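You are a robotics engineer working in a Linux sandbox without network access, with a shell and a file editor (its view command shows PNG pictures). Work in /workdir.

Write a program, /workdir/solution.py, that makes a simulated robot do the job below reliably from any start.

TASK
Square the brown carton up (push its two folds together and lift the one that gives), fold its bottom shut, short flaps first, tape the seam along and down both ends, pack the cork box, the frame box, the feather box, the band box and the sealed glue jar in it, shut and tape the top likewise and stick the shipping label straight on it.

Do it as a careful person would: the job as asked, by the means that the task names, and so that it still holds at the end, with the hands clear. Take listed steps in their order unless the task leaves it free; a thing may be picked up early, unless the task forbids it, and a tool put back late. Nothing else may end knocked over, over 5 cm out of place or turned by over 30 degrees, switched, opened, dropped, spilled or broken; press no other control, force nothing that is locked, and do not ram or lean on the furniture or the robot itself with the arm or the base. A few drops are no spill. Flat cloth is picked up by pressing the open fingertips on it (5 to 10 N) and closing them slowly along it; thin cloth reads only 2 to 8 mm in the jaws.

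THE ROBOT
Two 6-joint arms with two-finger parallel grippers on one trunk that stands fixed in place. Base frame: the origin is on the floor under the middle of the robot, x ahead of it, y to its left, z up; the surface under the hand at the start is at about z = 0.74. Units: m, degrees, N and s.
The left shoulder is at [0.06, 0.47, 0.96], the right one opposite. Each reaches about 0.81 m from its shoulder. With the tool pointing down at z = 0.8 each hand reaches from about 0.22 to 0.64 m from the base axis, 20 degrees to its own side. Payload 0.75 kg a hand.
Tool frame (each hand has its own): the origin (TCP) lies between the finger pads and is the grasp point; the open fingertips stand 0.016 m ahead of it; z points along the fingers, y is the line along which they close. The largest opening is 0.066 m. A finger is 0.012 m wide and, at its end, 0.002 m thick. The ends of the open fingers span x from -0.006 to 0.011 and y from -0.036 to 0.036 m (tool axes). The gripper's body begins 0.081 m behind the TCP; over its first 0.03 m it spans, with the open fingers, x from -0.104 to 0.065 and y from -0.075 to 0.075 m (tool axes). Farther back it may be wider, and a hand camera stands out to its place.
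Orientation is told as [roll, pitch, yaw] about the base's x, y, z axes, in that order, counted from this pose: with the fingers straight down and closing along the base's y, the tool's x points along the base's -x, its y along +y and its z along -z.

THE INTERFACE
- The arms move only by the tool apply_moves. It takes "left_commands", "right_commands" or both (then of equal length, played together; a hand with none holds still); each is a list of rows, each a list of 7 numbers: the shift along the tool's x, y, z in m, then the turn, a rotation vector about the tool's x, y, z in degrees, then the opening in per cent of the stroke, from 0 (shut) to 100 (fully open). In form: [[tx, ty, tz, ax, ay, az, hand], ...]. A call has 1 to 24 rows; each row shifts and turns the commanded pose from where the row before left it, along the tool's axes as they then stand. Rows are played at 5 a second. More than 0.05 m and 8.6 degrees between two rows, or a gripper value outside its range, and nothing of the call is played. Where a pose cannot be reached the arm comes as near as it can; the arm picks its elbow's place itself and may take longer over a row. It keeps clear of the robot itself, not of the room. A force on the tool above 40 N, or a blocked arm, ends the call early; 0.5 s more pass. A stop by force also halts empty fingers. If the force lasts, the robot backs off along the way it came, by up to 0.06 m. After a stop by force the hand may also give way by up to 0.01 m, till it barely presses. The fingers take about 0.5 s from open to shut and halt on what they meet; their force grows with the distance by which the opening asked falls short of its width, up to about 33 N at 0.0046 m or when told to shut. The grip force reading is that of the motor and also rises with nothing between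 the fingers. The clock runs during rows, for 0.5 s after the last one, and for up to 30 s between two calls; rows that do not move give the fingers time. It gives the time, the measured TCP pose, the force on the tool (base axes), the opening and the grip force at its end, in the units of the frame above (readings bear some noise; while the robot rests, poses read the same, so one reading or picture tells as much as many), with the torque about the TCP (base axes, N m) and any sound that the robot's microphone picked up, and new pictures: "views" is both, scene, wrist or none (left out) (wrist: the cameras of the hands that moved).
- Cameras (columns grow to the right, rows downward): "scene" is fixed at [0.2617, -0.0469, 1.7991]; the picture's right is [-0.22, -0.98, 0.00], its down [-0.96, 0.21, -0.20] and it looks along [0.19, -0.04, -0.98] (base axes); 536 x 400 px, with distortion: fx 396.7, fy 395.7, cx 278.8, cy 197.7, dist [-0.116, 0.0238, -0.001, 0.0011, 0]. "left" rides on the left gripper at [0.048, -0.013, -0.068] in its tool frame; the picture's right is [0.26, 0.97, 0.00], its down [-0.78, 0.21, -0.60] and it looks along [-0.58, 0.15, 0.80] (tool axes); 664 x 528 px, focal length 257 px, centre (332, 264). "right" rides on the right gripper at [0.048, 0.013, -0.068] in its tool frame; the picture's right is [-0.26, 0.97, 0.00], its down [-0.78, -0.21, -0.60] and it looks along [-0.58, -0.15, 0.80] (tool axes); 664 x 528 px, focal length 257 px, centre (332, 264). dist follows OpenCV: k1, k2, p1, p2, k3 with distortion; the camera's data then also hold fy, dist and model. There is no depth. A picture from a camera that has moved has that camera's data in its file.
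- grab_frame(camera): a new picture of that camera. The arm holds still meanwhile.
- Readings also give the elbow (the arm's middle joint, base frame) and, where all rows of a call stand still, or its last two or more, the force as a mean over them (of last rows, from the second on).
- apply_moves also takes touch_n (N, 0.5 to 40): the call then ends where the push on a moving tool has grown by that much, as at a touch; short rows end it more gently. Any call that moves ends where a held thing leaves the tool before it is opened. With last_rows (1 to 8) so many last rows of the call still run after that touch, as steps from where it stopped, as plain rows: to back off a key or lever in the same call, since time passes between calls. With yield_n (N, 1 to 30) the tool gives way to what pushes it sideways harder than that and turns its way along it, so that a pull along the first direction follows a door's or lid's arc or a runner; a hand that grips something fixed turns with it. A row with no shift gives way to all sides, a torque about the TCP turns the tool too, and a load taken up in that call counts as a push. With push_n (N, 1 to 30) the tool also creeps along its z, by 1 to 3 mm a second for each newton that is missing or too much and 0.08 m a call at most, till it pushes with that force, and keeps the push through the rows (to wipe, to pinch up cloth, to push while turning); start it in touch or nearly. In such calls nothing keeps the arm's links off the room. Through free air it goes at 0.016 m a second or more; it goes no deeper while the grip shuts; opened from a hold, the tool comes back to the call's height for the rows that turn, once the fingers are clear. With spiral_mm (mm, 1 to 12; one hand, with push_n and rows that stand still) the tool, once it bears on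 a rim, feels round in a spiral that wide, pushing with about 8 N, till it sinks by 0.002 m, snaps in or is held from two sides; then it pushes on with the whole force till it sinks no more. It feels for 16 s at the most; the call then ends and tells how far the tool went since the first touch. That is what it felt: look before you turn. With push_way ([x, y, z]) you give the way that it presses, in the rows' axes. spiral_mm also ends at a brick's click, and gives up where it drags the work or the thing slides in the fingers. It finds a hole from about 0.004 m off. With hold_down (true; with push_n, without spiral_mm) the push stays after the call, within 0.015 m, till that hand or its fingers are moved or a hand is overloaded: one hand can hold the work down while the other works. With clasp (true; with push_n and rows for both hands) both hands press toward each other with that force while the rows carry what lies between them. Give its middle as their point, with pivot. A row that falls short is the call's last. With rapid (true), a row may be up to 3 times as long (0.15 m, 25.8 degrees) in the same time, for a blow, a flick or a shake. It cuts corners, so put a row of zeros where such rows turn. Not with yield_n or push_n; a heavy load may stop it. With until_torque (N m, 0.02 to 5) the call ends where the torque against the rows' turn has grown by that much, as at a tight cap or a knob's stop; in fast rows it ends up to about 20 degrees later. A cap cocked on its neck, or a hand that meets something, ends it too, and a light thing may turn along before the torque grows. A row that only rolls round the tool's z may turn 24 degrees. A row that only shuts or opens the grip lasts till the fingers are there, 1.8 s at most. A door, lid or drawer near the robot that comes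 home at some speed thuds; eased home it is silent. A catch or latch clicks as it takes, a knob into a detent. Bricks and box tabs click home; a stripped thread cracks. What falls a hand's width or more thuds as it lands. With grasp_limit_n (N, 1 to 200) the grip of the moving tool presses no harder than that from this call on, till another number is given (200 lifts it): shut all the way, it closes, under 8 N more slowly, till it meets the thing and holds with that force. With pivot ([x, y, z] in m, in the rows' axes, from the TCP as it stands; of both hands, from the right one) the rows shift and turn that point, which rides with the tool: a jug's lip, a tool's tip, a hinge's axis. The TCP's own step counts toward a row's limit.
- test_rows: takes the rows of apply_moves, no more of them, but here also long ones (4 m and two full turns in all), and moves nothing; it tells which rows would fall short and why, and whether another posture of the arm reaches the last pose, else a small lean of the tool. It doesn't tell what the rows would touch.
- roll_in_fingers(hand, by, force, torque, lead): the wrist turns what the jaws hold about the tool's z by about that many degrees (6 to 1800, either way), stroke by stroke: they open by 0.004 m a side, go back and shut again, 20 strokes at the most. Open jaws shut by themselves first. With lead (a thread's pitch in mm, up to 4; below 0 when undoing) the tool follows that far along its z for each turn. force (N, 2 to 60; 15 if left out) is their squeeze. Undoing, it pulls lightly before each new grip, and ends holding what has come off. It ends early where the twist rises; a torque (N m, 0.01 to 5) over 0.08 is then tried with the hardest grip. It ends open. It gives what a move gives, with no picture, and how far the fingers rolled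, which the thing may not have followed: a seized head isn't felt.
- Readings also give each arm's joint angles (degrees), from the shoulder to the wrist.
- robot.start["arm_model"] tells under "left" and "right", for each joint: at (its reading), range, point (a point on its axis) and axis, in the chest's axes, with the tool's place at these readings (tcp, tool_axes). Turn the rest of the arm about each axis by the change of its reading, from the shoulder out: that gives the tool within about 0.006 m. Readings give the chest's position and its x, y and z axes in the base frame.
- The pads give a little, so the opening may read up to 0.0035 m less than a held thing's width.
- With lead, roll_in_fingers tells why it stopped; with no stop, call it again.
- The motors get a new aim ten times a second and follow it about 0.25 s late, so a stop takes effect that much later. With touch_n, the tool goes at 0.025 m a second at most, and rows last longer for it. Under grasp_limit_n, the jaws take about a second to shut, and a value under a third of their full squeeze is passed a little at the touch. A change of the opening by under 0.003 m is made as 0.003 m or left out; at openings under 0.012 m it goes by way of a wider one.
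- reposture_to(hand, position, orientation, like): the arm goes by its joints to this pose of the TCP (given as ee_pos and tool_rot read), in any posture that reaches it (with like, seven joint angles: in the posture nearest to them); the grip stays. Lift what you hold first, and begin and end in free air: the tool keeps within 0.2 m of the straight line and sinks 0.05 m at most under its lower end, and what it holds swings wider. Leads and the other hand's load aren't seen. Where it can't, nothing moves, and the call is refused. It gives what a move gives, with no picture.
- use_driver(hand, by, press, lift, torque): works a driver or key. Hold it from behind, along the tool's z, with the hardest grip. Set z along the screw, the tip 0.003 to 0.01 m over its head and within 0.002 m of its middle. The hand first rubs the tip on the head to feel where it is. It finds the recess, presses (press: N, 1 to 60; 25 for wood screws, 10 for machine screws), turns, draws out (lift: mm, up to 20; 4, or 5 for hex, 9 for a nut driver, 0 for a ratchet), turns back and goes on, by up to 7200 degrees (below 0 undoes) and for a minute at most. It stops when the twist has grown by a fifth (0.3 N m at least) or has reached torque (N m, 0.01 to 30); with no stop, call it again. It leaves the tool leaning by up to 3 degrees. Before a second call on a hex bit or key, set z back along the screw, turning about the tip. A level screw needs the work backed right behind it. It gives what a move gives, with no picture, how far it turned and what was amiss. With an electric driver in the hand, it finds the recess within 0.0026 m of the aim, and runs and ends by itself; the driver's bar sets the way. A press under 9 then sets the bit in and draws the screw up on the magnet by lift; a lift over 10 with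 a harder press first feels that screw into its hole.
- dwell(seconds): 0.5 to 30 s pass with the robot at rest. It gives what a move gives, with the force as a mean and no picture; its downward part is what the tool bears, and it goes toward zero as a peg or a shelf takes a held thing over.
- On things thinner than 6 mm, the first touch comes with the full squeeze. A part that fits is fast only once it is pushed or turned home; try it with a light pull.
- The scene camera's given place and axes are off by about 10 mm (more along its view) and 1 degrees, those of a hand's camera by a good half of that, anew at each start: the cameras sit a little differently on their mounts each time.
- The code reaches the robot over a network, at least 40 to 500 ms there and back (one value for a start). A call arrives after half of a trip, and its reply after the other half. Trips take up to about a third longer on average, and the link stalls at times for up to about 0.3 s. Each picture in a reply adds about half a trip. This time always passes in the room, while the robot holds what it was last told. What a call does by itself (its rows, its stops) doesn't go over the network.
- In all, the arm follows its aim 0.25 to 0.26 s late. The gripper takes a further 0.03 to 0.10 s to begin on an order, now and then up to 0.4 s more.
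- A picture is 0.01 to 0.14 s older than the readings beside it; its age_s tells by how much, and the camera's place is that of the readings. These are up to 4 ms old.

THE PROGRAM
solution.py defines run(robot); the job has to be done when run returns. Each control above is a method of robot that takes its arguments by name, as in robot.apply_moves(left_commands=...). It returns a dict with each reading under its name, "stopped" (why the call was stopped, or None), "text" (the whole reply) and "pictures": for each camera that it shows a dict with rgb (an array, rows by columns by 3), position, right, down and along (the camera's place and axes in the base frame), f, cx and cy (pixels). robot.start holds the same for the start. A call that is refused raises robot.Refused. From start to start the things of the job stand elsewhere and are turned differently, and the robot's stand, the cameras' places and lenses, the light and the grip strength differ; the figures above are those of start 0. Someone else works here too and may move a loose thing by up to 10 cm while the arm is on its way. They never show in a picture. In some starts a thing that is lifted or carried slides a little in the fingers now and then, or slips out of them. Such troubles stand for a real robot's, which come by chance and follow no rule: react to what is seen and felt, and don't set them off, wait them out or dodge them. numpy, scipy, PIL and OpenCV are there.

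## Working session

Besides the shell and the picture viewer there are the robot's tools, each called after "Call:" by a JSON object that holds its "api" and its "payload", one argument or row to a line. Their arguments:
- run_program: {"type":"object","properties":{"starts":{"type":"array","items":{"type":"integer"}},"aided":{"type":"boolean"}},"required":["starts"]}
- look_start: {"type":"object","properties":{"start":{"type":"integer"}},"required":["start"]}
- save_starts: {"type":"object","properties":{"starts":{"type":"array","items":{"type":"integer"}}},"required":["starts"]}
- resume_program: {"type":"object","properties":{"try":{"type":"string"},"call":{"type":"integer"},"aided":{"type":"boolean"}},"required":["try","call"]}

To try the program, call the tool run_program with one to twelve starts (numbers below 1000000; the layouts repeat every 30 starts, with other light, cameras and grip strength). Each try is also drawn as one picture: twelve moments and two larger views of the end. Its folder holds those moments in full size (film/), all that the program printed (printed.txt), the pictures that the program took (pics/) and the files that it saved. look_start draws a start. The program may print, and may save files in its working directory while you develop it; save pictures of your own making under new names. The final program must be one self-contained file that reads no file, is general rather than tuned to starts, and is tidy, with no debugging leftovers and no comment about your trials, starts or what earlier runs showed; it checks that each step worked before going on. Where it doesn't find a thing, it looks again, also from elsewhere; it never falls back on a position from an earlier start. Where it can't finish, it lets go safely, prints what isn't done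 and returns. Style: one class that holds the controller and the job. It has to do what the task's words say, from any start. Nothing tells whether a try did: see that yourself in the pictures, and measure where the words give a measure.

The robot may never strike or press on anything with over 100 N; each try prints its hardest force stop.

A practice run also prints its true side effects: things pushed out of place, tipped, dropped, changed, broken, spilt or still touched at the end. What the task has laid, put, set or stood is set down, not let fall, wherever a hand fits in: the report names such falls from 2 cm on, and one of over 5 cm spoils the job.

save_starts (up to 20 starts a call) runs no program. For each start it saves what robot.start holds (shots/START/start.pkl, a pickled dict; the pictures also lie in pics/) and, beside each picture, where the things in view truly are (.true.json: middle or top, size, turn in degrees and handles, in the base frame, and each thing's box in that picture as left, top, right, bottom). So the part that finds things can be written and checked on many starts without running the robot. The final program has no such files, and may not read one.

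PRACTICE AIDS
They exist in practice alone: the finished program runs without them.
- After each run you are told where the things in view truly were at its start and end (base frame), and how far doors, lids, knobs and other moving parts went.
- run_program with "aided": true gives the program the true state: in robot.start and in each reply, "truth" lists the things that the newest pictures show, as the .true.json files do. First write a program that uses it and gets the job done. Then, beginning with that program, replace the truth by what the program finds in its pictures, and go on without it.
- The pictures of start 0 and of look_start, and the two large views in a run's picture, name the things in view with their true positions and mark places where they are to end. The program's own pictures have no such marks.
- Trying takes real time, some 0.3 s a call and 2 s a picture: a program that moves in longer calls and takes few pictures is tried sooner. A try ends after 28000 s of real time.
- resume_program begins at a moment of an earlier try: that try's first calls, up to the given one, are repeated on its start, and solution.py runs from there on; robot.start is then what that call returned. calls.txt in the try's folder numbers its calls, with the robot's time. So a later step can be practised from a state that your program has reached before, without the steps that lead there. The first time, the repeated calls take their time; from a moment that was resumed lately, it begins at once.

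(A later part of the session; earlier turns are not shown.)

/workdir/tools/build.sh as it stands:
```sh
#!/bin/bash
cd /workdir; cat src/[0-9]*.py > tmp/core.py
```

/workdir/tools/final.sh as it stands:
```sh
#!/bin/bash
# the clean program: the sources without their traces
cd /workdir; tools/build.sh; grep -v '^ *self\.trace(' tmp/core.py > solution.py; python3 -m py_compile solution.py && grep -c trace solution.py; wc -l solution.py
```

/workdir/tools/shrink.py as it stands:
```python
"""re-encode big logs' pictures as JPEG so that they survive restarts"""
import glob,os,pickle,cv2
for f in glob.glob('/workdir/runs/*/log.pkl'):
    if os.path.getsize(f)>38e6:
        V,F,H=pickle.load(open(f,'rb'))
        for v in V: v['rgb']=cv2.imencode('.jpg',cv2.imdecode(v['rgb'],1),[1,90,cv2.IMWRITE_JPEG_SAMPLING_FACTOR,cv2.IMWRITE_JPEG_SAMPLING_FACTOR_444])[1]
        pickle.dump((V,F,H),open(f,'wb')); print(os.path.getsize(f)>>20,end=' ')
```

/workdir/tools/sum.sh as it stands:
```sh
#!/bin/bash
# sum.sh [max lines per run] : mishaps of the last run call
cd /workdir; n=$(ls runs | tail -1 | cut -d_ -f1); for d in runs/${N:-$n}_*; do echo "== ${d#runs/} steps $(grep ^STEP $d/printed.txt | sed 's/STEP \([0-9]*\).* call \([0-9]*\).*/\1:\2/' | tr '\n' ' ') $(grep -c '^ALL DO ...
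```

Call:
{"api": "run_program", "payload": {
  "starts": [350,351,352,353,354,355,356,357,358,359],
  "aided": true
}}

```text
start 350: the program ran to its end; ended at 1775 s after 770 calls; force stops 0; side effects: none; picture: runs/130_start350/film.png
truly, at the start (base frame, m): brown carton middle [0.43, -0.105, 0.742], turned -90.0 degrees; cork box middle [0.387, 0.106, 0.753], turned -45.0 degrees; brown carton inside top [0.385, -0.105, 0.818], turned -90.0 degrees; frame box middle [0.477, 0.14, 0.76], turned -98.0 degrees; feather box middle [0.357, 0.259, 0.755], turned 49.0 degrees; band box middle [0.445, 0.271, 0.754], turned 85.0 degrees; sealed glue jar middle [0.562, 0.236, 0.759], turned -49.0 degrees; shipping label middle [0.585, 0.12, 0.815], turned -90.0 degrees; brown carton left bottom flap middle [0.345, -0.075, 0.748], turned to 0.0 degrees (shut 90.0, open 0.0); brown carton front bottom flap middle [0.341, -0.105, 0.742], turned to 0.0 degrees (shut 90.0, open 0.0); brown carton left wall middle [0.43, -0.075, 0.748], turned to 2.0 degrees (shut 90.0, open 0.0); brown carton back bottom flap middle [0.341, -0.255, 0.751], turned to 0.0 degrees (shut 90.0, open 0.0); brown carton back wall middle [0.43, -0.255, 0.751], turned to 178.0 degrees (shut 90.0, open 0.0); brown carton left top flap middle [0.515, -0.075, 0.748], turned to 0.0 degrees (shut 90.0, open 0.0); brown carton front top flap middle [0.519, -0.105, 0.742], turned to 0.0 degrees (shut 90.0, open 0.0); brown carton back top flap middle [0.519, -0.255, 0.751], turned to 0.0 degrees (shut 90.0, open 0.0)
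truly, at the end (base frame, m): brown carton middle [0.43, -0.065, 0.792], turned -37.0 degrees; shipping label middle [0.405, -0.104, 0.845], turned -127.0 degrees; glued skirt middle [0.355, -0.708, 0.781], turned 90.0 degrees; glued skirt middle [0.445, -0.708, 0.781], turned 90.0 degrees; glued skirt middle [0.4, -0.792, 0.781], turned 90.0 degrees; red tape gun middle [0.466, -0.522, 0.769], turned 10.0 degrees; glued skirt middle [0.535, -0.708, 0.781], turned 90.0 degrees; glued skirt middle [0.49, -0.792, 0.781], turned 90.0 degrees; blank cork middle [0.335, -0.884, 0.757], turned -90.0 degrees; blank cork middle [0.335, -0.932, 0.757], turned -90.0 degrees
truly, parts that move: brown carton left bottom flap turns from 90 (shut) to 0 (open) degrees: 0 at the start, -0.4 to 153.1 on the way, 89.7 at the end; brown carton front bottom flap turns from 90 (shut) to 0 (open) degrees: 0 at the start, -26.1 to 90.4 on the way, 90.1 at the end; brown carton left wall turns from 90 (shut) to 0 (open) degrees: 2 at the start, 2 to 135 on the way, 87.9 at the end; brown carton back bottom flap turns from 90 (shut) to 0 (open) degrees: 0 at the start, -25.8 to 90.4 on the way, 90 at the end; brown carton back wall turns from 90 (shut) to 0 (open) degrees: 178 at the start, 45 to 178 on the way, 92.1 at the end; brown carton left top flap turns from 90 (shut) to 0 (open) degrees: 0 at the start, 0 to 152.1 on the way, 90.1 at the end; brown carton front top flap turns from 90 (shut) to 0 (open) degrees: 0 at the start, -49.8 to 90.4 on the way, 90.3 at the end; brown carton back top flap turns from 90 (shut) to 0 (open) degrees: 0 at the start, -54.7 to 90.4 on the way, 90.2 at the end

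start 351: the program ran to its end; ended at 1930 s after 783 calls; force stops 0; side effects: none; picture: runs/130_start351/film.png
truly, at the start (base frame, m): brown carton middle [0.417, -0.169, 0.742], turned -103.0 degrees; cork box middle [0.305, 0.04, 0.753], turned -74.0 degrees; brown carton inside top [0.373, -0.16, 0.819], turned -103.0 degrees; frame box middle [0.434, 0.083, 0.76], turned 41.0 degrees; feather box middle [0.301, 0.159, 0.755], turned 0.0 degrees; band box middle [0.59, 0.255, 0.754], turned -108.0 degrees; sealed glue jar middle [0.471, 0.25, 0.759], turned -31.0 degrees; shipping label middle [0.556, 0.026, 0.815], turned -73.0 degrees; brown carton left bottom flap middle [0.341, -0.121, 0.748], turned to 0.0 degrees (shut 90.0, open 0.0); brown carton front bottom flap middle [0.33, -0.15, 0.742], turned to -0.0 degrees (shut 90.0, open 0.0); brown carton left wall middle [0.423, -0.14, 0.748], turned to 2.0 degrees (shut 90.0, open 0.0); brown carton back bottom flap middle [0.297, -0.296, 0.751], turned to 0.0 degrees (shut 90.0, open 0.0); brown carton back wall middle [0.384, -0.316, 0.751], turned to 178.0 degrees (shut 90.0, open 0.0); brown carton left top flap middle [0.506, -0.159, 0.748], turned to 0.0 degrees (shut 90.0, open 0.0); brown carton front top flap middle [0.503, -0.189, 0.742], turned to -0.0 degrees (shut 90.0, open 0.0); label feeder middle [0.581, 0.033, 0.777], turned -73.0 degrees
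truly, at the end (base frame, m): brown carton middle [0.438, -0.075, 0.792], turned -40.0 degrees; shipping label middle [0.412, -0.114, 0.845], turned -130.0 degrees; glued skirt middle [0.305, -0.758, 0.781], turned 90.0 degrees; glued skirt middle [0.395, -0.758, 0.781], turned 90.0 degrees; red tape gun middle [0.462, -0.586, 0.769], turned 19.0 degrees; glued skirt middle [0.485, -0.758, 0.781], turned 90.0 degrees; glued skirt middle [0.35, -0.842, 0.781], turned 90.0 degrees; glued skirt middle [0.44, -0.842, 0.781], turned 90.0 degrees; blank cork middle [0.285, -0.934, 0.757], turned -90.0 degrees
truly, parts that move: brown carton left bottom flap turns from 90 (shut) to 0 (open) degrees: 0 at the start, 0 to 152.5 on the way, 89.7 at the end; brown carton front bottom flap turns from 90 (shut) to 0 (open) degrees: -0 at the start, -27.6 to 90.4 on the way, 90 at the end; brown carton left wall turns from 90 (shut) to 0 (open) degrees: 2 at the start, 2 to 135 on the way, 87.8 at the end; brown carton back bottom flap turns from 90 (shut) to 0 (open) degrees: 0 at the start, -26.5 to 90.4 on the way, 90 at the end; brown carton back wall turns from 90 (shut) to 0 (open) degrees: 178 at the start, 45 to 178 on the way, 92.2 at the end; brown carton left top flap turns from 90 (shut) to 0 (open) degrees: 0 at the start, -0.1 to 144 on the way, 90.1 at the end; brown carton front top flap turns from 90 (shut) to 0 (open) degrees: -0 at the start, -54.8 to 90.4 on the way, 90.4 at the end; brown carton back top flap turns from 90 (shut) to 0 (open) degrees: 0 at the start, -54.4 to 90.4 on the way, 90.2 at the end

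start 352: the program ran to its end; ended at 2233 s after 834 calls; force stops 0; side effects: none; picture: runs/130_start352/film.png
truly, at the start (base frame, m): brown carton middle [0.413, -0.224, 0.742], turned -104.0 degrees; cork box middle [0.347, -0.028, 0.753], turned 77.0 degrees; brown carton inside top [0.369, -0.214, 0.819], turned -104.0 degrees; frame box middle [0.468, 0.086, 0.76], turned -100.0 degrees; feather box middle [0.347, 0.232, 0.755], turned -134.0 degrees; band box middle [0.367, 0.101, 0.754], turned -156.0 degrees; sealed glue jar middle [0.477, 0.189, 0.759], turned -149.0 degrees; shipping label middle [0.579, 0.059, 0.815], turned -117.0 degrees; brown carton left bottom flap middle [0.337, -0.175, 0.748], turned to 0.0 degrees (shut 90.0, open 0.0); brown carton front bottom flap middle [0.326, -0.203, 0.742], turned to -0.0 degrees (shut 90.0, open 0.0); brown carton left wall middle [0.42, -0.195, 0.748], turned to 2.0 degrees (shut 90.0, open 0.0); brown carton back bottom flap middle [0.29, -0.348, 0.751], turned to 0.0 degrees (shut 90.0, open 0.0); brown carton back wall middle [0.376, -0.37, 0.751], turned to 178.0 degrees (shut 90.0, open 0.0); label feeder middle [0.602, 0.048, 0.777], turned -117.0 degrees; brown carton left top flap middle [0.502, -0.216, 0.748], turned to 0.0 degrees (shut 90.0, open 0.0); brown carton front top flap middle [0.499, -0.246, 0.742], turned to -0.0 degrees (shut 90.0, open 0.0)
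truly, at the end (base frame, m): brown carton middle [0.432, -0.065, 0.792], turned -42.0 degrees; shipping label middle [0.404, -0.101, 0.845], turned -134.0 degrees; glued skirt middle [0.355, -0.758, 0.781], turned 90.0 degrees; glued skirt middle [0.445, -0.758, 0.781], turned 90.0 degrees; red tape gun middle [0.491, -0.616, 0.769], turned 10.0 degrees; glued skirt middle [0.4, -0.842, 0.781], turned 90.0 degrees; glued skirt middle [0.535, -0.758, 0.781], turned 90.0 degrees; glued skirt middle [0.49, -0.842, 0.781], turned 90.0 degrees; blank cork middle [0.335, -0.934, 0.757], turned -90.0 degrees
truly, parts that move: brown carton left bottom flap turns from 90 (shut) to 0 (open) degrees: 0 at the start, 0 to 154.6 on the way, 89.7 at the end; brown carton front bottom flap turns from 90 (shut) to 0 (open) degrees: -0 at the start, -28 to 90.4 on the way, 90.1 at the end; brown carton left wall turns from 90 (shut) to 0 (open) degrees: 2 at the start, 2 to 135 on the way, 87.4 at the end; brown carton back bottom flap turns from 90 (shut) to 0 (open) degrees: 0 at the start, -24.2 to 90.4 on the way, 89.9 at the end; brown carton back wall turns from 90 (shut) to 0 (open) degrees: 178 at the start, 45 to 178 on the way, 92.6 at the end; brown carton left top flap turns from 90 (shut) to 0 (open) degrees: 0 at the start, -0.2 to 134.4 on the way, 90 at the end; brown carton front top flap turns from 90 (shut) to 0 (open) degrees: -0 at the start, -55.5 to 90.4 on the way, 90.3 at the end; brown carton back top flap turns from 90 (shut) to 0 (open) degrees: 0 at the start, -54.8 to 90.3 on the way, 90.1 at the end

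start 353: the program ran to its end; ended at 1959 s after 806 calls; force stops 0; side effects: none; picture: runs/130_start353/film.png
truly, at the start (base frame, m): cork box middle [0.346, 0.025, 0.753], turned -28.0 degrees; brown carton inside top [0.416, -0.197, 0.819], turned -96.0 degrees; frame box middle [0.46, -0.027, 0.76], turned -159.0 degrees; feather box middle [0.337, 0.196, 0.755], turned -151.0 degrees; band box middle [0.45, 0.203, 0.754], turned -174.0 degrees; sealed glue jar middle [0.575, 0.231, 0.759], turned 60.0 degrees; shipping label middle [0.585, 0.02, 0.815], turned -90.0 degrees; brown carton left bottom flap middle [0.379, -0.163, 0.748], turned to 0.0 degrees (shut 90.0, open 0.0); brown carton front bottom flap middle [0.372, -0.192, 0.742], turned to -0.0 degrees (shut 90.0, open 0.0); brown carton left wall middle [0.464, -0.172, 0.748], turned to 2.0 degrees (shut 90.0, open 0.0); brown carton back bottom flap middle [0.356, -0.341, 0.751], turned to 0.0 degrees (shut 90.0, open 0.0); brown carton back wall middle [0.444, -0.351, 0.751], turned to 178.0 degrees (shut 90.0, open 0.0); brown carton left top flap middle [0.548, -0.181, 0.748], turned to 0.0 degrees (shut 90.0, open 0.0); brown carton front top flap middle [0.549, -0.212, 0.742], turned to -0.0 degrees (shut 90.0, open 0.0); brown carton back top flap middle [0.532, -0.361, 0.751], turned to 0.0 degrees (shut 90.0, open 0.0); label feeder middle [0.611, 0.02, 0.777], turned -90.0 degrees
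truly, at the end (base frame, m): brown carton middle [0.432, -0.069, 0.792], turned -39.0 degrees; shipping label middle [0.404, -0.106, 0.845], turned -129.0 degrees; red tape gun middle [0.466, -0.621, 0.769], turned 9.0 degrees; glued skirt middle [0.355, -0.808, 0.781], turned 90.0 degrees; glued skirt middle [0.445, -0.808, 0.781], turned 90.0 degrees; glued skirt middle [0.4, -0.892, 0.781], turned 90.0 degrees; glued skirt middle [0.535, -0.808, 0.781], turned 90.0 degrees; glued skirt middle [0.49, -0.892, 0.781], turned 90.0 degrees
truly, parts that move: brown carton left bottom flap turns from 90 (shut) to 0 (open) degrees: 0 at the start, 0 to 156.8 on the way, 89.8 at the end; brown carton front bottom flap turns from 90 (shut) to 0 (open) degrees: -0 at the start, -28.4 to 90.7 on the way, 90 at the end; brown carton left wall turns from 90 (shut) to 0 (open) degrees: 2 at the start, 2 to 135 on the way, 89.8 at the end; brown carton back bottom flap turns from 90 (shut) to 0 (open) degrees: 0 at the start, -24.6 to 90.7 on the way, 90 at the end; brown carton back wall turns from 90 (shut) to 0 (open) degrees: 178 at the start, 45 to 178 on the way, 90.2 at the end; brown carton left top flap turns from 90 (shut) to 0 (open) degrees: 0 at the start, 0 to 152.9 on the way, 93.2 at the end; brown carton front top flap turns from 90 (shut) to 0 (open) degrees: -0 at the start, -50.1 to 90.6 on the way, 90.5 at the end; brown carton back top flap turns from 90 (shut) to 0 (open) degrees: 0 at the start, -58.6 to 90.6 on the way, 90.4 at the end

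start 354: the program ran to its end; ended at 1801 s after 766 calls; force stops 0; side effects: none; picture: runs/130_start354/film.png
truly, at the start (base frame, m): brown carton middle [0.447, -0.197, 0.742], turned -61.0 degrees; cork box middle [0.515, 0.241, 0.753], turned 98.0 degrees; brown carton inside top [0.408, -0.218, 0.819], turned -61.0 degrees; frame box middle [0.504, 0.078, 0.76], turned 116.0 degrees; feather box middle [0.322, 0.239, 0.755], turned -69.0 degrees; band box middle [0.617, -0.09, 0.754], turned 140.0 degrees; sealed glue jar middle [0.386, 0.127, 0.759], turned 74.0 degrees; shipping label middle [0.616, 0.062, 0.815], turned -100.0 degrees; brown carton left bottom flap middle [0.358, -0.212, 0.748], turned to 0.0 degrees (shut 90.0, open 0.0); brown carton front bottom flap middle [0.369, -0.24, 0.742], turned to -0.0 degrees (shut 90.0, open 0.0); brown carton left wall middle [0.432, -0.17, 0.748], turned to 2.0 degrees (shut 90.0, open 0.0); brown carton back bottom flap middle [0.442, -0.371, 0.751], turned to 0.0 degrees (shut 90.0, open 0.0); brown carton back wall middle [0.52, -0.328, 0.751], turned to 178.0 degrees (shut 90.0, open 0.0); brown carton left top flap middle [0.507, -0.129, 0.748], turned to 0.0 degrees (shut 90.0, open 0.0); brown carton front top flap middle [0.525, -0.154, 0.742], turned to -0.0 degrees (shut 90.0, open 0.0); label feeder middle [0.641, 0.057, 0.777], turned -100.0 degrees
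truly, at the end (base frame, m): brown carton middle [0.44, -0.074, 0.792], turned -41.0 degrees; shipping label middle [0.414, -0.113, 0.845], turned -131.0 degrees; glued skirt middle [0.355, -0.758, 0.781], turned 90.0 degrees; glued skirt middle [0.4, -0.842, 0.781], turned 90.0 degrees; glued skirt middle [0.445, -0.758, 0.781], turned 90.0 degrees; blank cork middle [0.335, -0.934, 0.757], turned -90.0 degrees; glued skirt middle [0.49, -0.842, 0.781], turned 90.0 degrees; red tape gun middle [0.47, -0.599, 0.769], turned 16.0 degrees; blank cork middle [0.335, -0.982, 0.757], turned -90.0 degrees; glued skirt middle [0.535, -0.758, 0.781], turned 90.0 degrees
truly, parts that move: brown carton left bottom flap turns from 90 (shut) to 0 (open) degrees: 0 at the start, 0 to 153.5 on the way, 89.7 at the end; brown carton front bottom flap turns from 90 (shut) to 0 (open) degrees: -0 at the start, -24.8 to 90.4 on the way, 90.2 at the end; brown carton left wall turns from 90 (shut) to 0 (open) degrees: 2 at the start, 2 to 135 on the way, 87.9 at the end; brown carton back bottom flap turns from 90 (shut) to 0 (open) degrees: 0 at the start, -28.7 to 90.4 on the way, 90 at the end; brown carton back wall turns from 90 (shut) to 0 (open) degrees: 178 at the start, 45 to 178 on the way, 92.1 at the end; brown carton left top flap turns from 90 (shut) to 0 (open) degrees: 0 at the start, 0 to 150.3 on the way, 90.1 at the end; brown carton front top flap turns from 90 (shut) to 0 (open) degrees: -0 at the start, -51.3 to 90.4 on the way, 90.3 at the end; brown carton back top flap turns from 90 (shut) to 0 (open) degrees: 0 at the start, -57.5 to 90.4 on the way, 90.2 at the end

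start 355: the program ran to its end; ended at 1760 s after 750 calls; force stops 0; side effects: none; picture: runs/130_start355/film.png
truly, at the start (base frame, m): brown carton middle [0.429, -0.1, 0.742], turned -102.0 degrees; cork box middle [0.323, 0.092, 0.753], turned -88.0 degrees; brown carton inside top [0.385, -0.091, 0.819], turned -102.0 degrees; frame box middle [0.454, 0.101, 0.76], turned 160.0 degrees; feather box middle [0.294, 0.206, 0.755], turned -91.0 degrees; band box middle [0.424, 0.228, 0.754], turned 51.0 degrees; sealed glue jar middle [0.547, 0.245, 0.759], turned -71.0 degrees; shipping label middle [0.618, 0.107, 0.815], turned -92.0 degrees; brown carton front bottom flap middle [0.342, -0.082, 0.742], turned to -0.0 degrees (shut 90.0, open 0.0); brown carton left bottom flap middle [0.352, -0.053, 0.748], turned to 0.0 degrees (shut 90.0, open 0.0); brown carton back bottom flap middle [0.311, -0.228, 0.751], turned to 0.0 degrees (shut 90.0, open 0.0); brown carton left wall middle [0.435, -0.071, 0.748], turned to 2.0 degrees (shut 90.0, open 0.0); brown carton back wall middle [0.398, -0.247, 0.751], turned to 178.0 degrees (shut 90.0, open 0.0); brown carton left top flap middle [0.518, -0.089, 0.748], turned to 0.0 degrees (shut 90.0, open 0.0); brown carton front top flap middle [0.516, -0.119, 0.742], turned to -0.0 degrees (shut 90.0, open 0.0); brown carton back top flap middle [0.485, -0.265, 0.751], turned to 0.0 degrees (shut 90.0, open 0.0)
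truly, at the end (base frame, m): brown carton middle [0.436, -0.076, 0.792], turned -42.0 degrees; shipping label middle [0.406, -0.113, 0.845], turned -133.0 degrees; glued skirt middle [0.355, -0.758, 0.781], turned 90.0 degrees; glued skirt middle [0.445, -0.758, 0.781], turned 90.0 degrees; red tape gun middle [0.505, -0.554, 0.769], turned 29.0 degrees; glued skirt middle [0.4, -0.842, 0.781], turned 90.0 degrees; glued skirt middle [0.535, -0.758, 0.781], turned 90.0 degrees; glued skirt middle [0.49, -0.842, 0.781], turned 90.0 degrees; blank cork middle [0.335, -0.934, 0.757], turned -90.0 degrees
truly, parts that move: brown carton front bottom flap turns from 90 (shut) to 0 (open) degrees: -0 at the start, -26.6 to 90.5 on the way, 90 at the end; brown carton left bottom flap turns from 90 (shut) to 0 (open) degrees: 0 at the start, 0 to 151.5 on the way, 89.7 at the end; brown carton back bottom flap turns from 90 (shut) to 0 (open) degrees: 0 at the start, -27 to 90.5 on the way, 90 at the end; brown carton left wall turns from 90 (shut) to 0 (open) degrees: 2 at the start, 2 to 135 on the way, 89 at the end; brown carton back wall turns from 90 (shut) to 0 (open) degrees: 178 at the start, 45 to 178 on the way, 91 at the end; brown carton left top flap turns from 90 (shut) to 0 (open) degrees: 0 at the start, 0 to 147.4 on the way, 90.6 at the end; brown carton front top flap turns from 90 (shut) to 0 (open) degrees: -0 at the start, -50 to 90.4 on the way, 90.4 at the end; brown carton back top flap turns from 90 (shut) to 0 (open) degrees: 0 at the start, -53.5 to 90.3 on the way, 90.2 at the end

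start 356: the program ran to its end; ended at 1872 s after 805 calls; force stops 0; side effects: none; picture: runs/130_start356/film.png
truly, at the start (base frame, m): brown carton middle [0.478, -0.163, 0.742], turned -80.0 degrees; cork box middle [0.303, 0.062, 0.753], turned -162.0 degrees; brown carton inside top [0.435, -0.17, 0.819], turned -80.0 degrees; frame box middle [0.444, 0.034, 0.76], turned -163.0 degrees; feather box middle [0.462, 0.255, 0.755], turned -16.0 degrees; band box middle [0.421, 0.135, 0.754], turned -169.0 degrees; sealed glue jar middle [0.313, 0.16, 0.759], turned -99.0 degrees; shipping label middle [0.598, 0.092, 0.815], turned -119.0 degrees; brown carton left bottom flap middle [0.39, -0.148, 0.748], turned to 0.0 degrees (shut 90.0, open 0.0); brown carton front bottom flap middle [0.391, -0.178, 0.742], turned to -0.0 degrees (shut 90.0, open 0.0); brown carton left wall middle [0.473, -0.133, 0.748], turned to 2.0 degrees (shut 90.0, open 0.0); brown carton back bottom flap middle [0.416, -0.326, 0.751], turned to 0.0 degrees (shut 90.0, open 0.0); brown carton back wall middle [0.504, -0.311, 0.751], turned to 178.0 degrees (shut 90.0, open 0.0); brown carton left top flap middle [0.557, -0.119, 0.748], turned to 0.0 degrees (shut 90.0, open 0.0); brown carton front top flap middle [0.566, -0.148, 0.742], turned to -0.0 degrees (shut 90.0, open 0.0); brown carton back top flap middle [0.591, -0.296, 0.751], turned to 0.0 degrees (shut 90.0, open 0.0)
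truly, at the end (base frame, m): brown carton middle [0.432, -0.073, 0.792], turned -41.0 degrees; shipping label middle [0.403, -0.112, 0.845], turned -132.0 degrees; glued skirt middle [0.355, -0.758, 0.781], turned 90.0 degrees; glued skirt middle [0.445, -0.758, 0.781], turned 90.0 degrees; glued skirt middle [0.4, -0.842, 0.781], turned 90.0 degrees; glued skirt middle [0.535, -0.758, 0.781], turned 90.0 degrees; glued skirt middle [0.49, -0.842, 0.781], turned 90.0 degrees; red tape gun middle [0.569, -0.564, 0.769], turned 4.0 degrees
truly, parts that move: brown carton left bottom flap turns from 90 (shut) to 0 (open) degrees: 0 at the start, 0 to 155.4 on the way, 89.7 at the end; brown carton front bottom flap turns from 90 (shut) to 0 (open) degrees: -0 at the start, -26.8 to 90.5 on the way, 90.2 at the end; brown carton left wall turns from 90 (shut) to 0 (open) degrees: 2 at the start, 2 to 135 on the way, 87.8 at the end; brown carton back bottom flap turns from 90 (shut) to 0 (open) degrees: 0 at the start, -25.6 to 90.4 on the way, 90 at the end; brown carton back wall turns from 90 (shut) to 0 (open) degrees: 178 at the start, 45 to 178 on the way, 92.2 at the end; brown carton left top flap turns from 90 (shut) to 0 (open) degrees: 0 at the start, 0 to 155 on the way, 91.3 at the end; brown carton front top flap turns from 90 (shut) to 0 (open) degrees: -0 at the start, -54.6 to 90.4 on the way, 90.4 at the end; brown carton back top flap turns from 90 (shut) to 0 (open) degrees: 0 at the start, -53.1 to 90.4 on the way, 90.2 at the end

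start 357: the program ran to its end; ended at 1913 s after 840 calls; force stops 0; side effects: none; picture: runs/130_start357/film.png
truly, at the start (base frame, m): brown carton middle [0.413, -0.229, 0.742], turned -99.0 degrees; cork box middle [0.323, 0.012, 0.753], turned -65.0 degrees; brown carton inside top [0.369, -0.222, 0.818], turned -99.0 degrees; frame box middle [0.439, -0.022, 0.76], turned -129.0 degrees; feather box middle [0.35, 0.142, 0.755], turned 118.0 degrees; band box middle [0.515, 0.17, 0.754], turned 125.0 degrees; sealed glue jar middle [0.582, -0.082, 0.759], turned -67.0 degrees; shipping label middle [0.61, 0.062, 0.815], turned -93.0 degrees; brown carton left wall middle [0.417, -0.199, 0.748], turned to 2.0 degrees (shut 90.0, open 0.0); brown carton back wall middle [0.389, -0.377, 0.751], turned to 178.0 degrees (shut 90.0, open 0.0); brown carton left bottom flap middle [0.333, -0.186, 0.748], turned to 0.0 degrees (shut 90.0, open 0.0); brown carton front bottom flap middle [0.325, -0.215, 0.742], turned to 0.0 degrees (shut 90.0, open 0.0); brown carton left top flap middle [0.501, -0.213, 0.748], turned to 0.0 degrees (shut 90.0, open 0.0); brown carton front top flap middle [0.5, -0.243, 0.742], turned to 0.0 degrees (shut 90.0, open 0.0); brown carton back bottom flap middle [0.302, -0.364, 0.751], turned to 0.0 degrees (shut 90.0, open 0.0); brown carton back top flap middle [0.477, -0.391, 0.751], turned to 0.0 degrees (shut 90.0, open 0.0)
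truly, at the end (base frame, m): brown carton middle [0.434, -0.068, 0.792], turned -40.0 degrees; shipping label middle [0.407, -0.104, 0.845], turned -130.0 degrees; glued skirt middle [0.355, -0.808, 0.781], turned 90.0 degrees; red tape gun middle [0.467, -0.662, 0.769], turned 2.0 degrees; glued skirt middle [0.445, -0.808, 0.781], turned 90.0 degrees; glued skirt middle [0.4, -0.892, 0.781], turned 90.0 degrees; glued skirt middle [0.535, -0.808, 0.781], turned 90.0 degrees; glued skirt middle [0.49, -0.892, 0.781], turned 90.0 degrees
truly, parts that move: brown carton left wall turns from 90 (shut) to 0 (open) degrees: 2 at the start, 2 to 135 on the way, 90.6 at the end; brown carton back wall turns from 90 (shut) to 0 (open) degrees: 178 at the start, 45 to 178 on the way, 89.4 at the end; brown carton left bottom flap turns from 90 (shut) to 0 (open) degrees: 0 at the start, 0 to 153.6 on the way, 89.8 at the end; brown carton front bottom flap turns from 90 (shut) to 0 (open) degrees: 0 at the start, -27.9 to 90.6 on the way, 90.3 at the end; brown carton left top flap turns from 90 (shut) to 0 (open) degrees: 0 at the start, 0 to 148.9 on the way, 90.3 at the end; brown carton front top flap turns from 90 (shut) to 0 (open) degrees: 0 at the start, -51.2 to 90.4 on the way, 90.3 at the end; brown carton back bottom flap turns from 90 (shut) to 0 (open) degrees: 0 at the start, -25.2 to 90.6 on the way, 90.1 at the end; brown carton back top flap turns from 90 (shut) to 0 (open) degrees: 0 at the start, -56.6 to 90.4 on the way, 90.2 at the end

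start 358: the program ran to its end; ended at 2050 s after 857 calls; force stops 0; side effects: none; picture: runs/130_start358/film.png
truly, at the start (base frame, m): brown carton middle [0.358, -0.115, 0.742], turned -76.0 degrees; cork box middle [0.48, 0.233, 0.753], turned 31.0 degrees; brown carton inside top [0.315, -0.126, 0.819], turned -76.0 degrees; frame box middle [0.376, 0.088, 0.76], turned -139.0 degrees; feather box middle [0.348, 0.324, 0.755], turned 172.0 degrees; band box middle [0.291, 0.222, 0.754], turned -73.0 degrees; sealed glue jar middle [0.584, 0.3, 0.759], turned -39.0 degrees; shipping label middle [0.481, 0.095, 0.815], turned -89.0 degrees; brown carton left wall middle [0.351, -0.086, 0.748], turned to 2.0 degrees (shut 90.0, open 0.0); brown carton left bottom flap middle [0.268, -0.107, 0.748], turned to 0.0 degrees (shut 90.0, open 0.0); brown carton front bottom flap middle [0.272, -0.137, 0.742], turned to -0.0 degrees (shut 90.0, open 0.0); brown carton left top flap middle [0.433, -0.064, 0.748], turned to 0.0 degrees (shut 90.0, open 0.0); brown carton back wall middle [0.396, -0.26, 0.751], turned to 178.0 degrees (shut 90.0, open 0.0); brown carton front top flap middle [0.444, -0.093, 0.742], turned to -0.0 degrees (shut 90.0, open 0.0); brown carton back bottom flap middle [0.31, -0.282, 0.751], turned to 0.0 degrees (shut 90.0, open 0.0); brown carton right wall middle [0.403, -0.289, 0.744], turned to 2.0 degrees (shut 90.0, open 0.0)
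truly, at the end (base frame, m): brown carton middle [0.433, -0.068, 0.792], turned -40.0 degrees; shipping label middle [0.405, -0.103, 0.845], turned -130.0 degrees; glued skirt middle [0.305, -0.708, 0.781], turned 90.0 degrees; glued skirt middle [0.35, -0.792, 0.781], turned 90.0 degrees; glued skirt middle [0.395, -0.708, 0.781], turned 90.0 degrees; blank cork middle [0.285, -0.884, 0.757], turned -90.0 degrees; glued skirt middle [0.44, -0.792, 0.781], turned 90.0 degrees; blank cork middle [0.285, -0.932, 0.757], turned -90.0 degrees; glued skirt middle [0.485, -0.708, 0.781], turned 90.0 degrees; red tape gun middle [0.394, -0.499, 0.769], turned 25.0 degrees
truly, parts that move: brown carton left wall turns from 90 (shut) to 0 (open) degrees: 2 at the start, 2 to 135 on the way, 89.5 at the end; brown carton left bottom flap turns from 90 (shut) to 0 (open) degrees: 0 at the start, 0 to 150.5 on the way, 89.7 at the end; brown carton front bottom flap turns from 90 (shut) to 0 (open) degrees: -0 at the start, -27 to 90.7 on the way, 90.3 at the end; brown carton left top flap turns from 90 (shut) to 0 (open) degrees: 0 at the start, 0 to 153 on the way, 92 at the end; brown carton back wall turns from 90 (shut) to 0 (open) degrees: 178 at the start, 45 to 178 on the way, 90.5 at the end; brown carton front top flap turns from 90 (shut) to 0 (open) degrees: -0 at the start, -52.6 to 90.5 on the way, 90.4 at the end; brown carton back bottom flap turns from 90 (shut) to 0 (open) degrees: 0 at the start, -23.3 to 90.6 on the way, 90 at the end; brown carton right wall turns from 90 (shut) to 0 (open) degrees: 2 at the start, 2 to 104.3 on the way, 89.5 at the end

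start 359: the program ran to its end; ended at 1899 s after 809 calls; force stops 0; side effects: none; picture: runs/130_start359/film.png
truly, at the start (base frame, m): brown carton middle [0.407, -0.163, 0.742], turned -95.0 degrees; cork box middle [0.405, 0.122, 0.753], turned 17.0 degrees; brown carton inside top [0.362, -0.16, 0.818], turned -95.0 degrees; frame box middle [0.434, 0.012, 0.76], turned 111.0 degrees; feather box middle [0.394, 0.212, 0.755], turned -9.0 degrees; band box middle [0.514, 0.227, 0.754], turned 122.0 degrees; sealed glue jar middle [0.309, 0.056, 0.759], turned -109.0 degrees; shipping label middle [0.617, 0.118, 0.815], turned -78.0 degrees; brown carton left wall middle [0.409, -0.133, 0.748], turned to 2.0 degrees (shut 90.0, open 0.0); brown carton left bottom flap middle [0.325, -0.126, 0.748], turned to 0.0 degrees (shut 90.0, open 0.0); brown carton front bottom flap middle [0.318, -0.156, 0.742], turned to 0.0 degrees (shut 90.0, open 0.0); brown carton back wall middle [0.395, -0.312, 0.751], turned to 178.0 degrees (shut 90.0, open 0.0); brown carton back bottom flap middle [0.307, -0.305, 0.751], turned to 0.0 degrees (shut 90.0, open 0.0); brown carton left top flap middle [0.494, -0.14, 0.748], turned to 0.0 degrees (shut 90.0, open 0.0); brown carton front top flap middle [0.495, -0.17, 0.742], turned to 0.0 degrees (shut 90.0, open 0.0); brown carton back top flap middle [0.484, -0.319, 0.751], turned to 0.0 degrees (shut 90.0, open 0.0)
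truly, at the end (base frame, m): brown carton middle [0.441, -0.066, 0.792], turned -37.0 degrees; shipping label middle [0.416, -0.106, 0.845], turned -127.0 degrees; glued skirt middle [0.355, -0.758, 0.781], turned 90.0 degrees; glued skirt middle [0.445, -0.758, 0.781], turned 90.0 degrees; glued skirt middle [0.4, -0.842, 0.781], turned 90.0 degrees; glued skirt middle [0.535, -0.758, 0.781], turned 90.0 degrees; red tape gun middle [0.549, -0.593, 0.769], turned 0.0 degrees; glued skirt middle [0.49, -0.842, 0.781], turned 90.0 degrees; blank cork middle [0.335, -0.934, 0.757], turned -90.0 degrees
truly, parts that move: brown carton left wall turns from 90 (shut) to 0 (open) degrees: 2 at the start, 2 to 135 on the way, 87.7 at the end; brown carton left bottom flap turns from 90 (shut) to 0 (open) degrees: 0 at the start, 0 to 153.4 on the way, 89.7 at the end; brown carton front bottom flap turns from 90 (shut) to 0 (open) degrees: 0 at the start, -28 to 90.4 on the way, 90.2 at the end; brown carton back wall turns from 90 (shut) to 0 (open) degrees: 178 at the start, 45 to 178 on the way, 92.3 at the end; brown carton back bottom flap turns from 90 (shut) to 0 (open) degrees: 0 at the start, -26.4 to 90.4 on the way, 90 at the end; brown carton left top flap turns from 90 (shut) to 0 (open) degrees: 0 at the start, 0 to 144.1 on the way, 90.1 at the end; brown carton front top flap turns from 90 (shut) to 0 (open) degrees: 0 at the start, -54.5 to 90.4 on the way, 90.4 at the end; brown carton back top flap turns from 90 (shut) to 0 (open) degrees: 0 at the start, -54.8 to 90.3 on the way, 90.2 at the end
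```

```bash
cd /workdir; python3 tools/shrink.py; echo; N=130 tools/sum.sh 8 160 | head -70; grep -h "fence" runs/130_*/printed.txt | cut -c1-70
```

```text
20 22 19 20 21 22 24 19 17 20 
== 130_start350 steps 0:0 1:63 2:121 3:156 4:199 5:283 6:348 7:392 8:436 9:481 10:527 11:571 12:624 13:709 14:743  DONE
== 130_start351 steps 0:0 1:63 2:129 3:163 4:202 5:285 6:351 7:398 8:443 9:489 10:535 11:579 12:631 13:716 14:753  DONE
== 130_start352 steps 0:0 1:63 2:129 3:164 4:208 5:292 6:357 7:402 8:449 9:494 10:542 11:586 12:691 13:773 14:807  DONE
== 130_start353 steps 0:0 1:63 2:150 3:185 4:228 5:312 6:377 7:421 8:465 9:510 10:557 11:601 12:655 13:739 14:776  DONE
== 130_start354 steps 0:0 1:81 2:161 3:196 4:239 5:323 6:388 7:433 8:477 9:499 10:522 11:567 12:620 13:704 14:739  DONE
== 130_start355 steps 0:0 1:63 2:120 3:156 4:199 5:283 6:348 7:372 8:415 9:460 10:507 11:551 12:605 13:688 14:723  DONE
== 130_start356 steps 0:0 1:63 2:130 3:166 4:210 5:295 6:361 7:407 8:451 9:496 10:563 11:608 12:662 13:744 14:778  DONE
== 130_start357 steps 0:0 1:63 2:196 3:230 4:274 5:358 6:443 7:489 8:532 9:578 10:600 11:645 12:697 13:779 14:813  DONE
== 130_start358 steps 0:0 1:64 2:173 3:207 4:251 5:334 6:414 7:477 8:524 9:568 10:615 11:658 12:711 13:794 14:829  DONE
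Mishap: a pose is out of reach.
  376 MISHAP turn_over:2285 stand_up:1702 take_flap:1668 trim:766 send:727 at 380,-70,819/109 nz0 err 2,2,-0/-0.1 sq 90(90) bb90 r e0,0,0 F-0,-5,4
== 130_start359 steps 0:0 1:63 2:150 3:184 4:249 5:332 6:397 7:441 8:486 9:532 10:554 11:599 12:652 13:748 14:782  DONE
  sh 1,1,0 edges [0.255 0.36 ] fence -0.705 [-0.708] car at 431,-179,7
  sh -0,0,-0 edges [0.205 0.31 ] fence -0.755 [-0.758] car at 400,-242
  sh -1,1,1 edges [0.255 0.31 ] fence -0.795 [-0.758] car at 394,-297,
  sh -2,2,1 edges [0.25  0.265] fence -0.800 [-0.808] car at 450,-275,
  sh -7,5,0 edges [0.245 0.315] fence -0.755 [-0.758] car at 476,-257,
  sh 2,2,-2 edges [0.255 0.31 ] fence -0.725 [-0.842] car at 416,-172,
  sh 3,-1,1 edges [0.255 0.31 ] fence -0.790 [-0.758] car at 494,-237,
  sh -2,3,0 edges [0.25 0.26] fence -0.856 [-0.808] car at 399,-300,74
  sh -3,-1,1 edges [0.205 0.355] fence -0.675 [-0.792] car at 374,-189
  sh -5,-1,-1 edges [0.245 0.305] fence -0.819 [-0.758] car at 396,-23
```

```bash
cd /workdir && tools/final.sh && python3 tools/lint.py | head -3 && cp solution.py old/final_131.py && md5sum solution.py && grep -n "truth\|open(\|pickle" solution.py | head
```

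```text
0
2539 solution.py
long []
unused var search score 1101
unused var search score 1104
faced26a6d4968ca8f6abce9ec0a1c0b  solution.py
```

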